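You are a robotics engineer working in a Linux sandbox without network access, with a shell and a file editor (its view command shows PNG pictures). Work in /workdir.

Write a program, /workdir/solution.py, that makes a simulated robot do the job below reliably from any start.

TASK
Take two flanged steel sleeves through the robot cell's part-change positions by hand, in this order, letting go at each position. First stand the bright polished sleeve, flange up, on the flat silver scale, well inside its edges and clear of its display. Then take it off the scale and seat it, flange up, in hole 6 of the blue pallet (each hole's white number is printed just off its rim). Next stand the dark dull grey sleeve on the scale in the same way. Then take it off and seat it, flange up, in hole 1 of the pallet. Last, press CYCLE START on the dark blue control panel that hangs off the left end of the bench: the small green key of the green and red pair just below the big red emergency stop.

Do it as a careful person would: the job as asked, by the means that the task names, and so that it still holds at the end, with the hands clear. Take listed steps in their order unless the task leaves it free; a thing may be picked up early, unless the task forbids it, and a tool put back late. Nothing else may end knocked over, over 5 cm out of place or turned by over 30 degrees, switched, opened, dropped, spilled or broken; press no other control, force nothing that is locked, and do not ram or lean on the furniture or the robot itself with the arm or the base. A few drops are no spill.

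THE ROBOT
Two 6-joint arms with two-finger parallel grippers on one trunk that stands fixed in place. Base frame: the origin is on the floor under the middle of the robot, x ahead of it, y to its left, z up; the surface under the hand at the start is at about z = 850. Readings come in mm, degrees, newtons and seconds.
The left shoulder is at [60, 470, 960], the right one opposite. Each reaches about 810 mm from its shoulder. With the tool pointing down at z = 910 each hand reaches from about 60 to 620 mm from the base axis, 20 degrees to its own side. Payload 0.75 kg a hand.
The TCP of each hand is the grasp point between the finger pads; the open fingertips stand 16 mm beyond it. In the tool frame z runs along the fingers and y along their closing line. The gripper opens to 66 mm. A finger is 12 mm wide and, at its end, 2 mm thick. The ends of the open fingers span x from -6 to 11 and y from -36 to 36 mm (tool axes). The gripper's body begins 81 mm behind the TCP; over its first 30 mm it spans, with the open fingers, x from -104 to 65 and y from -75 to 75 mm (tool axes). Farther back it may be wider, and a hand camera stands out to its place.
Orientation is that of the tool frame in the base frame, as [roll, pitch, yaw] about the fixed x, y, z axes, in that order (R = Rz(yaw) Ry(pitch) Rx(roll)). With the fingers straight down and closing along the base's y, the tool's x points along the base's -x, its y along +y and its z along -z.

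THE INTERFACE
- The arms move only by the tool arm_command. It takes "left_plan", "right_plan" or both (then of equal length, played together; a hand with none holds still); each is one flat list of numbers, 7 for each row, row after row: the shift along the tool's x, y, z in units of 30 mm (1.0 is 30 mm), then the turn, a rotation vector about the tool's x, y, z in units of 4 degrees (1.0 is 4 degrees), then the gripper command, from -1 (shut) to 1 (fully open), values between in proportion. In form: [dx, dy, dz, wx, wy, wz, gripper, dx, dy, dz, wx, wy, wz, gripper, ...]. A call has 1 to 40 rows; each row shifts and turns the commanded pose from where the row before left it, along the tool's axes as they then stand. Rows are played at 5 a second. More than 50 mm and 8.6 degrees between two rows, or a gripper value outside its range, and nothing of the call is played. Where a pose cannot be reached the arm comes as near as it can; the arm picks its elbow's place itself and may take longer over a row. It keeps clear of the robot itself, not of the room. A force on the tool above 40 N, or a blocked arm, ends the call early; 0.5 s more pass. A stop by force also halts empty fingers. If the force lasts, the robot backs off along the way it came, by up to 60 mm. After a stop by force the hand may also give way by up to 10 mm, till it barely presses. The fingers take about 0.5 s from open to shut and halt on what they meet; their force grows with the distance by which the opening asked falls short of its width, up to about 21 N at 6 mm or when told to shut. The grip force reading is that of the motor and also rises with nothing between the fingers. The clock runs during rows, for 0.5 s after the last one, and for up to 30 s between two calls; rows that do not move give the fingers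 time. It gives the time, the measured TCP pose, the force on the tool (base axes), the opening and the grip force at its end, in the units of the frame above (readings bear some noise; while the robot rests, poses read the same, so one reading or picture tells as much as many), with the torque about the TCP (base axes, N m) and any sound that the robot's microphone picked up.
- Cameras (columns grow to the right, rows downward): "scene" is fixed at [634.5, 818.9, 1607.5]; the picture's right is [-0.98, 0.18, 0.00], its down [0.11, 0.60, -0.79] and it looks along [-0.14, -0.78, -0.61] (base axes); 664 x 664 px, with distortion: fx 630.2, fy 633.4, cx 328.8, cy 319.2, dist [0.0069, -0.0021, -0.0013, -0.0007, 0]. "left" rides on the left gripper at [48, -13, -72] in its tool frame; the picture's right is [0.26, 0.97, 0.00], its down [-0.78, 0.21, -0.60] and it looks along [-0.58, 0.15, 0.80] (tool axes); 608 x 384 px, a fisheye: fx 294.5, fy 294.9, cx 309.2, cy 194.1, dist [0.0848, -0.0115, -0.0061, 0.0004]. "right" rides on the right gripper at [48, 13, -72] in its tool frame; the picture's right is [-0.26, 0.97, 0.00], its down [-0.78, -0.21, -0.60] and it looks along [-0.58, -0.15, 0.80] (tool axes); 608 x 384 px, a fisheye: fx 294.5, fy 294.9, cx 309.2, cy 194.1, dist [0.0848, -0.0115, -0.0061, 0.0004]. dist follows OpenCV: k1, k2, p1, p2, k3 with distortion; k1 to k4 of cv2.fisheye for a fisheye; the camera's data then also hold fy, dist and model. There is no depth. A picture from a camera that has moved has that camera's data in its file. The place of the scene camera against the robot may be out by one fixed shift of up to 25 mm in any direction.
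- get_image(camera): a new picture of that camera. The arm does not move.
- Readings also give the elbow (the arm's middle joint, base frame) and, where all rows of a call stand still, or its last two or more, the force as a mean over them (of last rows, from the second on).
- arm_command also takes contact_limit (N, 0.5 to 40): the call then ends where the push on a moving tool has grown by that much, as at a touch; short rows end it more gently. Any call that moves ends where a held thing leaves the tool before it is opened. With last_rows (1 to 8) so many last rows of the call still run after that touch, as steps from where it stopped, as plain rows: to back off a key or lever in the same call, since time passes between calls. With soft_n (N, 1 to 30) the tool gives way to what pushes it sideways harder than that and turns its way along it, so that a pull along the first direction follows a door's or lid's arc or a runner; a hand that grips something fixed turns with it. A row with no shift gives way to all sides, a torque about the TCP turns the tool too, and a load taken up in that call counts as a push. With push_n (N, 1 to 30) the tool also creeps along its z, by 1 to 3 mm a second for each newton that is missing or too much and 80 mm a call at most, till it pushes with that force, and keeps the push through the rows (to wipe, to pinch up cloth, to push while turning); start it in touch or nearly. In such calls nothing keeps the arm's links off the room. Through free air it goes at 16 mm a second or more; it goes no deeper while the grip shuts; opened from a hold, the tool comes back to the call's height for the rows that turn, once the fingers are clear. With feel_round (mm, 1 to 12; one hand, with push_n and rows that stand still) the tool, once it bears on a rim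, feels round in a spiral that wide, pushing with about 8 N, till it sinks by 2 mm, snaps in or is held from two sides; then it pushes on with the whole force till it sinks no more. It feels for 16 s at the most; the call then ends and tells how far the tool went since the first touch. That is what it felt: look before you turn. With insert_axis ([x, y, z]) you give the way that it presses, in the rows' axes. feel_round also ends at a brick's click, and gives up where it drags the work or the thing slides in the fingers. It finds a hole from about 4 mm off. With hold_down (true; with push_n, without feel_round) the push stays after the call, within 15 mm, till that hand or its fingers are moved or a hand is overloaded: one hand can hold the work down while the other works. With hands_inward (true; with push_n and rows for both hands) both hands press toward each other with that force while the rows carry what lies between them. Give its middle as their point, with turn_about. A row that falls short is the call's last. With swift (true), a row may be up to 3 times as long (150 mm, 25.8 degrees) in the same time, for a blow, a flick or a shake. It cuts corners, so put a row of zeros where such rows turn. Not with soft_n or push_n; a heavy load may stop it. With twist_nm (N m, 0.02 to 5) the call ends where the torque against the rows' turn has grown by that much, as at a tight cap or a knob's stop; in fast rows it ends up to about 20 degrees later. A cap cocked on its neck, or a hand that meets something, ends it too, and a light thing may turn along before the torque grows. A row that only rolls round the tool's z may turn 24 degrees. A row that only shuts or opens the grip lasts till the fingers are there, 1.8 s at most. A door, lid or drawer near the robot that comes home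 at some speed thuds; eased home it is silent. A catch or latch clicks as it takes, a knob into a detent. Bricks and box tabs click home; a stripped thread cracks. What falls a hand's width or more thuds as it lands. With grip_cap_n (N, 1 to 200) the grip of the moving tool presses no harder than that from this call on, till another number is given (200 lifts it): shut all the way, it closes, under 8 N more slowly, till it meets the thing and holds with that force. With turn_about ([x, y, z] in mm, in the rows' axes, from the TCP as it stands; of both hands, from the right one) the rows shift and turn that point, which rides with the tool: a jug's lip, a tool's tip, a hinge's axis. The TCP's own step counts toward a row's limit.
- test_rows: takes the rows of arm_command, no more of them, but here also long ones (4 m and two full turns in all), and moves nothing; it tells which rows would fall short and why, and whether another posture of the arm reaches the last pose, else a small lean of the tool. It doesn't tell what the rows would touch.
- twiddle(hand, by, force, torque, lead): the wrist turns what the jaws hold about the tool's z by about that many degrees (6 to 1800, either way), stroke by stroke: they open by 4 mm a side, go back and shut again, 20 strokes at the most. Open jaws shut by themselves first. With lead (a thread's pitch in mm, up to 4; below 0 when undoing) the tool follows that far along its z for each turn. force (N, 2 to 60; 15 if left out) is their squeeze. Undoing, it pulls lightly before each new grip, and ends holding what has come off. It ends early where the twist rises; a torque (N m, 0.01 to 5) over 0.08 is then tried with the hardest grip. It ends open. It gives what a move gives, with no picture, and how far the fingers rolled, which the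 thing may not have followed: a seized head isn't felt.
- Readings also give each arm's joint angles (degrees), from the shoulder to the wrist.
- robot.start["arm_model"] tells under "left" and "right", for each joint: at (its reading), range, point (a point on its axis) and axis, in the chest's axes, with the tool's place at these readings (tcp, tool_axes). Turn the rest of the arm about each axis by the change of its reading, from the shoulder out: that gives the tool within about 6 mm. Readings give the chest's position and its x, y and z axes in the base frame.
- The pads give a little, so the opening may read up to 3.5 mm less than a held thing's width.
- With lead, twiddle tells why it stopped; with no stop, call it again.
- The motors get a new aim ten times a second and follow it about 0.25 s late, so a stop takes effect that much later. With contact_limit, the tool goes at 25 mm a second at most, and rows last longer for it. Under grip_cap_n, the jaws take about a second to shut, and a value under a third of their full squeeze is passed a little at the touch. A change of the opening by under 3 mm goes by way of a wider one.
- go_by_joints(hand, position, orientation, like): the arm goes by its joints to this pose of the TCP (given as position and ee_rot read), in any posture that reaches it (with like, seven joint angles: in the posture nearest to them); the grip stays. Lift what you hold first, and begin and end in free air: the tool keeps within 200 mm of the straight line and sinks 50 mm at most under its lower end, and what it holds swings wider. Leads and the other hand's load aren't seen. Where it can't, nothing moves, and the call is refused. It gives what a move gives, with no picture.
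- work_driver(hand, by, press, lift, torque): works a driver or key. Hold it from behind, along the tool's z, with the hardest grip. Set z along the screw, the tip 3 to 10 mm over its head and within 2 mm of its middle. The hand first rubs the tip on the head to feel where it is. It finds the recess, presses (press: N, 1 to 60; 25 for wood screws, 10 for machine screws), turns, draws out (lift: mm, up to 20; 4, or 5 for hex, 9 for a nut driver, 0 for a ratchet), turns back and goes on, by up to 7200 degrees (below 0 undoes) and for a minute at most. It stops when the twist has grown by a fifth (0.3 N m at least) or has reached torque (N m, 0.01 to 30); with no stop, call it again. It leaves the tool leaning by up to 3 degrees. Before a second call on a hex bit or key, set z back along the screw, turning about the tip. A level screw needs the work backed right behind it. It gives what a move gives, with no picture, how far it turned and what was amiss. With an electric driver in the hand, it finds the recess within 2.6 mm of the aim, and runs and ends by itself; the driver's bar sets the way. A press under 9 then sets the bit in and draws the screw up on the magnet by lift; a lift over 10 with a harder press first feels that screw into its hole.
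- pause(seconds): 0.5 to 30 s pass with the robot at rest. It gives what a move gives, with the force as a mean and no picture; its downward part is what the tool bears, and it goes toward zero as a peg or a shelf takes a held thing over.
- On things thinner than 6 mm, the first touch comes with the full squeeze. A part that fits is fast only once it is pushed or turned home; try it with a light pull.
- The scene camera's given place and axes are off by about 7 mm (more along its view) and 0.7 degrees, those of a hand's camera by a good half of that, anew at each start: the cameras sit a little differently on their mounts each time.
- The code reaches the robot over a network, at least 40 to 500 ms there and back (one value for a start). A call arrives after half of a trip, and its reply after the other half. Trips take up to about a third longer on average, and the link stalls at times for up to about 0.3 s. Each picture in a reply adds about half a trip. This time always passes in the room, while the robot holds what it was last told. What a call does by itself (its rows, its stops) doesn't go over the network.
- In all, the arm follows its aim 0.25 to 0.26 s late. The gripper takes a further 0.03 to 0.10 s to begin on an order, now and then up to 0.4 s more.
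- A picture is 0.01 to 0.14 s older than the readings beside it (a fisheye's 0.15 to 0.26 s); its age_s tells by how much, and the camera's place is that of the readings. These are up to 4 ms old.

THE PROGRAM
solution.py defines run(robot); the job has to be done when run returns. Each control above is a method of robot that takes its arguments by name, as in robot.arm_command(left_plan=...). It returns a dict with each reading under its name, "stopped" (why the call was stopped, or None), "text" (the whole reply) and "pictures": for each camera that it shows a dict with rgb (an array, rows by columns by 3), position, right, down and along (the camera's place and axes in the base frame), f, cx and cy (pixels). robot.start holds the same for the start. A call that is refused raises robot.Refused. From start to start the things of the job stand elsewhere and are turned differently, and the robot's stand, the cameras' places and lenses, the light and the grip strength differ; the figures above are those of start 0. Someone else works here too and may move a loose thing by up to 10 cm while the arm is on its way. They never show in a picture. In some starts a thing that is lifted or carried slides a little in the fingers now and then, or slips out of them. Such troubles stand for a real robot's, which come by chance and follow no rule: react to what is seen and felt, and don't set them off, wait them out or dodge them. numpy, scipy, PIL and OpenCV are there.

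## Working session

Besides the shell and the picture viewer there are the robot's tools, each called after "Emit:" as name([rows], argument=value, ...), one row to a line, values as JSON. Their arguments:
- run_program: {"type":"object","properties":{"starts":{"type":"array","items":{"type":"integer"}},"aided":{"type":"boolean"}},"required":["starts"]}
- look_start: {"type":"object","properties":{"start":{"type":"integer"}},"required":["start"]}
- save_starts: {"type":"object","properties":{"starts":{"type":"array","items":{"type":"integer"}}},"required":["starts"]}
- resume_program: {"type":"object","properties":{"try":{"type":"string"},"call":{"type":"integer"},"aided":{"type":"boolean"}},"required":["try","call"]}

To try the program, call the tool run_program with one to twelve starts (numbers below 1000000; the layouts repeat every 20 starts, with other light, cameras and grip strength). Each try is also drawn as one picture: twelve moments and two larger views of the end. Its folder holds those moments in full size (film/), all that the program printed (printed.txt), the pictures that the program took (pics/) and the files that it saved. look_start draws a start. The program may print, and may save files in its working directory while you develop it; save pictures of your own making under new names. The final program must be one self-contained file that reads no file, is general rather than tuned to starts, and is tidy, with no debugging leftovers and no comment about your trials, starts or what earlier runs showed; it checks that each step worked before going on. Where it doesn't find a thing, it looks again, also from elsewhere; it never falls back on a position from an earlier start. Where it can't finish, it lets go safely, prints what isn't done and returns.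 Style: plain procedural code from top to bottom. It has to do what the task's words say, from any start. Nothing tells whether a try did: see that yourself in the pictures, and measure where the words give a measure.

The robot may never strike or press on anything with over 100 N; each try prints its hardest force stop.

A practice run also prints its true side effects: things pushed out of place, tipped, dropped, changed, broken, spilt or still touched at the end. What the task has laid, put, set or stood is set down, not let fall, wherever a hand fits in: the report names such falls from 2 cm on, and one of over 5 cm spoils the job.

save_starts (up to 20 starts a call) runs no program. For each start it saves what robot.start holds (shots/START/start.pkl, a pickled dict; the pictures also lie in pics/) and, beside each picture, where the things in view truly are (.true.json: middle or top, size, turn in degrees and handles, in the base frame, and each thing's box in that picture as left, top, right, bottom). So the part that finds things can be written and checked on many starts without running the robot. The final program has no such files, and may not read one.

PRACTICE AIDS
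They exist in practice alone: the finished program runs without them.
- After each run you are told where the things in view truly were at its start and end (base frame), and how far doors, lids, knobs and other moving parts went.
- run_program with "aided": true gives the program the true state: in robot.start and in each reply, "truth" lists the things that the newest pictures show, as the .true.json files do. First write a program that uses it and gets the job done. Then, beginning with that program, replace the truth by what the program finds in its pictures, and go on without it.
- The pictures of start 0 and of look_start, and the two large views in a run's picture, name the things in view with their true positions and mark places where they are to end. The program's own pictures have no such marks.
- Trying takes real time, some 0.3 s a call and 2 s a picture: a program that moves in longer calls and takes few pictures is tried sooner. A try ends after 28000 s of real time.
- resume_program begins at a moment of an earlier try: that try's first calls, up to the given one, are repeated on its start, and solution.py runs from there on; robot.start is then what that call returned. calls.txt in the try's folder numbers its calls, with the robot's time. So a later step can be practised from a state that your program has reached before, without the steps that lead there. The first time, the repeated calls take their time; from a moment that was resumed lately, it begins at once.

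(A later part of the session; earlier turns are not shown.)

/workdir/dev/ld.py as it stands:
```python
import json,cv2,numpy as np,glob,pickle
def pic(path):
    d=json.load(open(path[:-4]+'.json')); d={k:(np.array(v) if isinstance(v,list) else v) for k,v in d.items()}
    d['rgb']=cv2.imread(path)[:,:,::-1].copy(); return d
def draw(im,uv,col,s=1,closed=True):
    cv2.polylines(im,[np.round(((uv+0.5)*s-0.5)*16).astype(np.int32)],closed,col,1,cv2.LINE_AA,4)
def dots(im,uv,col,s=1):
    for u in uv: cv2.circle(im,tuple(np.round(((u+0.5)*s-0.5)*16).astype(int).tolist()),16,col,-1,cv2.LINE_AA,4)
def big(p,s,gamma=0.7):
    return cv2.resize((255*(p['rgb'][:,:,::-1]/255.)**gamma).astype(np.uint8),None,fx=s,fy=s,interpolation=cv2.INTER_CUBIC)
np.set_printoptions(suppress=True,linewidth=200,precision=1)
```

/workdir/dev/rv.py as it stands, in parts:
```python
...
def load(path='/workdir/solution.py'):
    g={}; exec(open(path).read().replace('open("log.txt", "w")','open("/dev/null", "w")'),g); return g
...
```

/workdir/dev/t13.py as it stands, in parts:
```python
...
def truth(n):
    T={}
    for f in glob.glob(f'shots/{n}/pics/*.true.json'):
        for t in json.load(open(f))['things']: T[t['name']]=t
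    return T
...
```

```bash
cd /workdir; cat dev/lg.sh dev/rv.py dev/fr.py dev/t13.py dev/kin.py; python3 dev/t13.py | tail -30; ls runs
```

```text
#!/bin/sh
# lg.sh dir [pattern-to-drop]
cut -c1-190 $1/log.txt | sed 's/  */ /g; s/\[ /[/g' | grep -Ev "${2:-^ \[look|lift|lower| settled}"
import sys,glob,pickle; sys.path.insert(0,'/workdir/dev')
from ld import *; from sheet import sheet
def load(path='/workdir/solution.py'):
    g={}; exec(open(path).read().replace('open("log.txt", "w")','open("/dev/null", "w")'),g); return g
def looks(d):
    L=pickle.load(open(d+'/looks.pkl','rb')); F=[f for f in sorted(glob.glob(d+'/pics/*.png')) if 'scene' not in f and '000_' not in f]
    assert len(L)==len(F),(len(L),len(F)); return list(zip(L,F))
def view(g,d,n):
    l,f=looks(d)[n]; v=g['hand_view'](l['hand'],pic(f),l['mount'],l['opening'],l['twist'],l['shift']); v['file']=f; v['held']=l['held']; return v
if __name__=='__main__':
    sheet([looks(a.split(':')[0])[int(a.split(':')[1])][1] for a in sys.argv[1:]],'/workdir/dev/z.png',2)
import pickle,sys,numpy as np
np.set_printoptions(suppress=True,precision=1,linewidth=200)
for d in sys.argv[1:]:
    C=pickle.load(open(d+'/calls.pkl','rb')); print(d)
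    for h in ('left','right'):
        o=[]
        for lo,hi in ((0,28),(28,32),(32,36),(36,42),(42,50),(50,70),(70,180)):
            F=[np.linalg.norm(c['F']) for c in C if c['hand']==h and lo<=c['q'][3]<hi and not c['stopped']]
            o.append('%d-%d: %s'%(lo,hi,'%.0f(%d)'%(max(F),len(F)) if F else '-'))
        print(' ',h,'  '.join(o))
    for c in C:
        if c['stopped']: print('  stop',c['hand'],c['held'],np.array(c['q']),c['F'])
import json,glob,numpy as np,pickle
def truth(n):
    T={}
    for f in glob.glob(f'shots/{n}/pics/*.true.json'):
        for t in json.load(open(f))['things']: T[t['name']]=t
    return T
SH={'L':np.array([60,470,960.]),'R':np.array([60,-470,960.])}
def need(a,p,zs,lim=592):
    d=np.hypot(*(p[:2]-SH[a][:2]))
    for t in range(0,75):
        s,c=np.sin(np.radians(t)),np.cos(np.radians(t))
        if all(np.hypot(d-200*s,z+200*c-960)<=lim for z in zs): return t
    return 99
if __name__=='__main__':
  for n in range(20):
    T=truth(n)
    k='pallet nest 6' if 'pallet nest 6' in T else None
    C=np.array(T['pallet nest 6']['top'])+[40,78,0] if k else np.array(T['pallet nest 1']['top'])-[40,78,0]
    pan=C+[28,-230,0]; P=np.array(T['polished sleeve']['centre']); D=np.array(T['dull sleeve']['centre'])
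    o=f'{n:2d} C{C[:2]} P{P[:2]} D{D[:2]} '
    for a in 'LR':
        sp=pan+([-30,33,0] if a=='L' else [0,0,0])
        o+=f'| {a}: pol {need(a,P,[904,935])} dull {need(a,D,[904,935])} scale {need(a,sp,[924,950])} h1 {need(a,C+[40,78,0],[914,960])} h6 {need(a,C-[40,78,0],[914,960])} '
    print(o.replace('.',''))
from geo import *
def fk(m,q):
    p=np.array(m['tcp'],float); R=np.array(m['tool_axes'],float).T
    for j in range(6,-1,-1):
        if j==2: continue
        a=np.array(m['axis'][j],float); G=Rot.from_rotvec(a/np.linalg.norm(a)*np.radians(q[j]-m['at'][j])).as_matrix(); o=np.array(m['point'][j])
        p=o+G@(p-o); R=G@R
    return p+[0,0,960],R
def ik(m,p,R,q0):
    q=np.array(q0,float); I=[0,1,3,4,5,6]
    def f(z):
        q[I]=z; a,B=fk(m,q); return np.r_[a-p,200*Rot.from_matrix(B@R.T).as_rotvec()]
    q[I]=least_squares(f,q[I]).x; return q
 0 C[351  40] P[483 124] D[627  99] | L: pol 0 dull 32 scale 37 h1 0 h6 3 | R: pol 48 dull 99 scale 0 h1 33 h6 0 
 1 C[340  54] P[450  53] D[626  37] | L: pol 2 dull 42 scale 32 h1 0 h6 0 | R: pol 25 dull 60 scale 0 h1 35 h6 0 
 2 C[342 -10] P[491  56] D[615 -20] | L: pol 10 dull 52 scale 50 h1 0 h6 15 | R: pol 32 dull 43 scale 0 h1 20 h6 0 
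 3 C[334  40] P[454 151] D[596  80] | L: pol 0 dull 28 scale 35 h1 0 h6 1 | R: pol 50 dull 64 scale 0 h1 31 h6 0 
 4 C[340 -32] P[412 131] D[491  14] | L: pol 0 dull 18 scale 58 h1 0 h6 20 | R: pol 37 dull 23 scale 0 h1 14 h6 0 
 5 C[390  35] P[534 178] D[616  57] | L: pol 0 dull 36 scale 43 h1 0 h6 9 | R: pol 99 dull 63 scale 0 h1 38 h6 0 
 6 C[390  97] P[504 175] D[640  67] | L: pol 0 dull 40 scale 27 h1 0 h6 0 | R: pol 74 dull 99 scale 0 h1 55 h6 4 
 7 C[390  21] P[510 114] D[606  79] | L: pol 3 dull 30 scale 47 h1 0 h6 13 | R: pol 51 dull 68 scale 0 h1 34 h6 0 
 8 C[390 -24] P[428 177] D[618 -24] | L: pol 0 dull 54 scale 64 h1 0 h6 24 | R: pol 54 dull 43 scale 0 h1 24 h6 0 
 9 C[340  96] P[380 174] D[489 110] | L: pol 0 dull 0 scale 21 h1 0 h6 0 | R: pol 45 dull 45 scale 0 h1 46 h6 0 
10 C[328  40] P[459 156] D[517 -32] | L: pol 0 dull 32 scale 34 h1 0 h6 0 | R: pol 53 dull 19 scale 0 h1 30 h6 0 
11 C[390  55] P[498 125] D[633 108] | L: pol 0 dull 32 scale 38 h1 0 h6 5 | R: pol 52 dull 99 scale 0 h1 43 h6 0 
12 C[340  79] P[491 180] D[511 -51] | L: pol 0 dull 35 scale 25 h1 0 h6 0 | R: pol 72 dull 14 scale 0 h1 42 h6 0 
13 C[340  81] P[451 168] D[504  81] | L: pol 0 dull 7 scale 25 h1 0 h6 0 | R: pol 55 dull 41 scale 0 h1 42 h6 0 
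14 C[340 119] P[380 197] D[561  39] | L: pol 0 dull 27 scale 15 h1 0 h6 0 | R: pol 52 dull 43 scale 0 h1 54 h6 3 
15 C[390  14] P[526 193] D[579  -4] | L: pol 0 dull 39 scale 50 h1 0 h6 14 | R: pol 99 dull 38 scale 0 h1 32 h6 0 
16 C[340  92] P[380 170] D[495  40] | L: pol 0 dull 13 scale 22 h1 0 h6 0 | R: pol 43 dull 30 scale 0 h1 45 h6 0 
17 C[349  40] P[477 134] D[590  -3] | L: pol 0 dull 42 scale 36 h1 0 h6 3 | R: pol 50 dull 40 scale 0 h1 33 h6 0 
18 C[340  51] P[450 140] D[645  39] | L: pol 0 dull 47 scale 32 h1 0 h6 0 | R: pol 46 dull 69 scale 0 h1 34 h6 0 
19 C[328  90] P[368 168] D[480 133] | L: pol 0 dull 0 scale 21 h1 0 h6 0 | R: pol 41 dull 50 scale 0 h1 43 h6 0 
002_start0
003_start0
003_start3
003_start5
003_start9
004_start0
005_start0
005_start6
006_start0
007_start0
007_start8
007_start9
```

```bash
cd /workdir; cat > dev/fk.py <<'E'
import pickle,sys,numpy as np
np.set_printoptions(suppress=True,precision=1,linewidth=200)
for d in sys.argv[1:]:
    C=pickle.load(open(d+'/calls.pkl','rb')); o=d
    for h in ('left','right'):
        for held in (False,True):
            K=[np.linalg.norm(c['F'])*0.303*np.sin(np.radians(c['q'][3]-11.3)/2) for c in C if c['hand']==h and c['held']==held and c['q'][3]<75]
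            F=[np.linalg.norm(c['F']) for c in C if c['hand']==h and c['held']==held]
            if F: o+=' | %s%s K %s Fmax %.0f'%(h[0],'+' if held else '','%.1f/%.1f(%d)'%(max(K),np.percentile(K,80),len(K)) if K else '-',max(F))
    print(o)
    for c in C:
        if c['stopped']: print('    stop',c['hand'],c['held'],'rho %.0f'%(605.8*np.cos(np.radians(c['q'][3]-11.3)/2)),c['F'],c['stopped'][:70])
E
python3 dev/fk.py runs/007_start0 runs/007_start8 runs/007_start9; dev/lg.sh runs/007_start9 '^ \[look|flange' | sed -n 1,90p
```

```text
runs/007_start0 | l K 3.2/2.9(18) Fmax 30 | l+ K 2.9/2.6(34) Fmax 37 | r K 3.4/3.3(2) Fmax 27 | r+ K - Fmax 23
    stop left True rho 578 [-16.7  10.5  -5.1] stopped in row 3 (left hand): the force on the tool passed its limit a
    stop left True rho 569 [-2.8  0.2 -3.7] stopped in row 12 (left hand): the force on the tool passed its limit 
    stop left True rho 575 [-10.4   7.1  -5.3] stopped in row 17 (left hand): the force on the tool passed its limit 
runs/007_start8 | l K 3.2/3.2(4) Fmax 28 | l+ K - Fmax 21 | r K 2.9/2.8(22) Fmax 30 | r+ K 3.1/3.0(11) Fmax 38
    stop right True rho 585 [ 6.1 12.2  1.1] stopped in row 3 (right hand): the force on the tool passed its limit 
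runs/007_start9 | l K 2.9/2.9(1) Fmax 26 | l+ K 1.0/1.0(1) Fmax 17 | r K 2.9/2.9(1) Fmax 23
pallet scene [357. 89. 882.5] [-0.4 -0. -0. ] sh 0.89 n 276
pallet right [333.2 109.6 886.3] [3.3 2.2 -2.6] sh 0.78 n 223
scale [352.4 -129.8 872.9] [-0.3 -0.5 -0.1] sh 1.00 n 109 match 0.800 display 0.023
twist right [-3.3 -2.2 2.6] shift [0. 0. 0.]
pallet left [333.4 76.5 882.5] [-2.3 -0.4 -2.2] sh 0.82 n 266
twist left [2.3 0.4 2.1] shift [0.8 14.8 1.7]
contrast -0.81
PLAN polished [378.1 179.3 922.8] 1 -> 57.44 left 27.00 scale [355.4 -96.8 934.9]
 sight [380. 183. 923.9] [0.3 -1.4 0.2] sh 0.86 n 237 off [2. 3.7 1.1]
 settled 3 [0.6 -1.7 3.2] lag [-1. 3. -0.5]
 sight [379.3 184.4 923.8] [0.2 0.2 -0.3] sh 0.93 n 236 off [1.6 1.9 0.4]
 settled 2 [-1. 0.1 -1.2] lag [-2.9 2. 2. ]
grasp off [1.2 -0.6 0.7] True
opening 56.00
 lift [0. 0. 37.1] lag [-1.3 1.5 2.2] [-3.9 3.6 5.6] 56.00
 lift [1. -0.7 37.3] lag [-2.3 2.2 -6. ] [-4.9 4.2 -7.4] 56.00
 lift [1.6 -1.6 34.6] lag [-3.7 3.7 -11.3] [-6.7 6.6 -11.3] 56.00
 lift [0.5 -0.3 30.2] lag [-3.9 3.7 -14.9] [-2.3 4.4 -11.9] 56.00
 lift [0.4 0.1 27.3] lag [-4.2 3.5 -20. ] [-1.4 1. -14.6] 56.00
 lift [0.6 0.3 22.1] lag [-4.7 3.2 -22.8] [0.2 -0.7 -16.6] 56.00
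 lift [-0.4 0.9 13.9] lag [-4.2 2.4 -22.6] [0.6 -0.6 -16.5] 56.00
 lift [-0.8 0.2 5.4] lag [-3.4 2.4 -22.1] [1.6 -2.6 -14.2] 56.00
 lift [-0.4 0.2 -2.2] lag [-3.2 2.2 -22.5] [1.3 0.4 -15.7] 56.00
carried [355.7 -94.1 969.2] lag [0.1 1.5 -12.8] 56.00
 held [354.8 -91. 970.1] [1. 0.4 -20.7] sh 0.95 n 216 tool [2.1 0.5 -3. ]
 place scale [350.3 -123.1 876.6] [0.5 -0.1 -2. ] sh 0.56 n 34 off [-2. 6.8 3.7]
```

```bash
cd /workdir; ls shots/8/pics; python3 - <<'E'
import sys; sys.path.insert(0,'dev')
from t13 import truth
from PIL import Image
import glob
ims=[]
for n in (2,8,18,15):
    f=[f for f in glob.glob(f'shots/{n}/pics/*scene.png')][0]
    ims.append(Image.open(f).convert('RGB').crop((130,150,560,480)).resize((645,495),Image.LANCZOS))
W=Image.new('RGB',(1290,990))
for i,m in enumerate(ims): W.paste(m,(645*(i%2),495*(i//2)))
W.save('dev/z.png')
for n in (8,):
    for k,t in truth(n).items(): print(k,t.get('centre',t.get('top')),t.get('size'))
E
```

```text
000_left.json
000_left.png
000_left.true.json
000_right.json
000_right.png
000_right.true.json
000_scene.json
000_scene.png
000_scene.true.json
polished sleeve [428.0, 177.0, 881.0] [58.0, 58.0, 62.0]
bench scale pan [418.0, -254.0, 868.0] [146.0, 140.0]
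pallet nest 6 [350.0, -102.0, 858.0] [38.0, 38.0]
dull sleeve [618.0, -24.0, 881.0] [58.0, 58.0, 62.0]
pallet nest 1 [430.0, 54.0, 858.0] [38.0, 38.0]
cycle start key [830.0, 374.0, 1118.0] None
bench scale tare button [314.0, -309.0, 869.0] None
path clear button [590.0, -488.0, 916.0] None
bench scale [400.0, -254.0, 859.0] [170.0, 220.0, 18.0]
path selector [605.0, -435.0, 919.0] None
fixture key [537.0, -240.0, 941.0] [4.0, 21.0, 43.0]
touch pad five [585.0, -340.0, 911.0] None
plain spare fixture key [521.0, -240.0, 909.0] None
```

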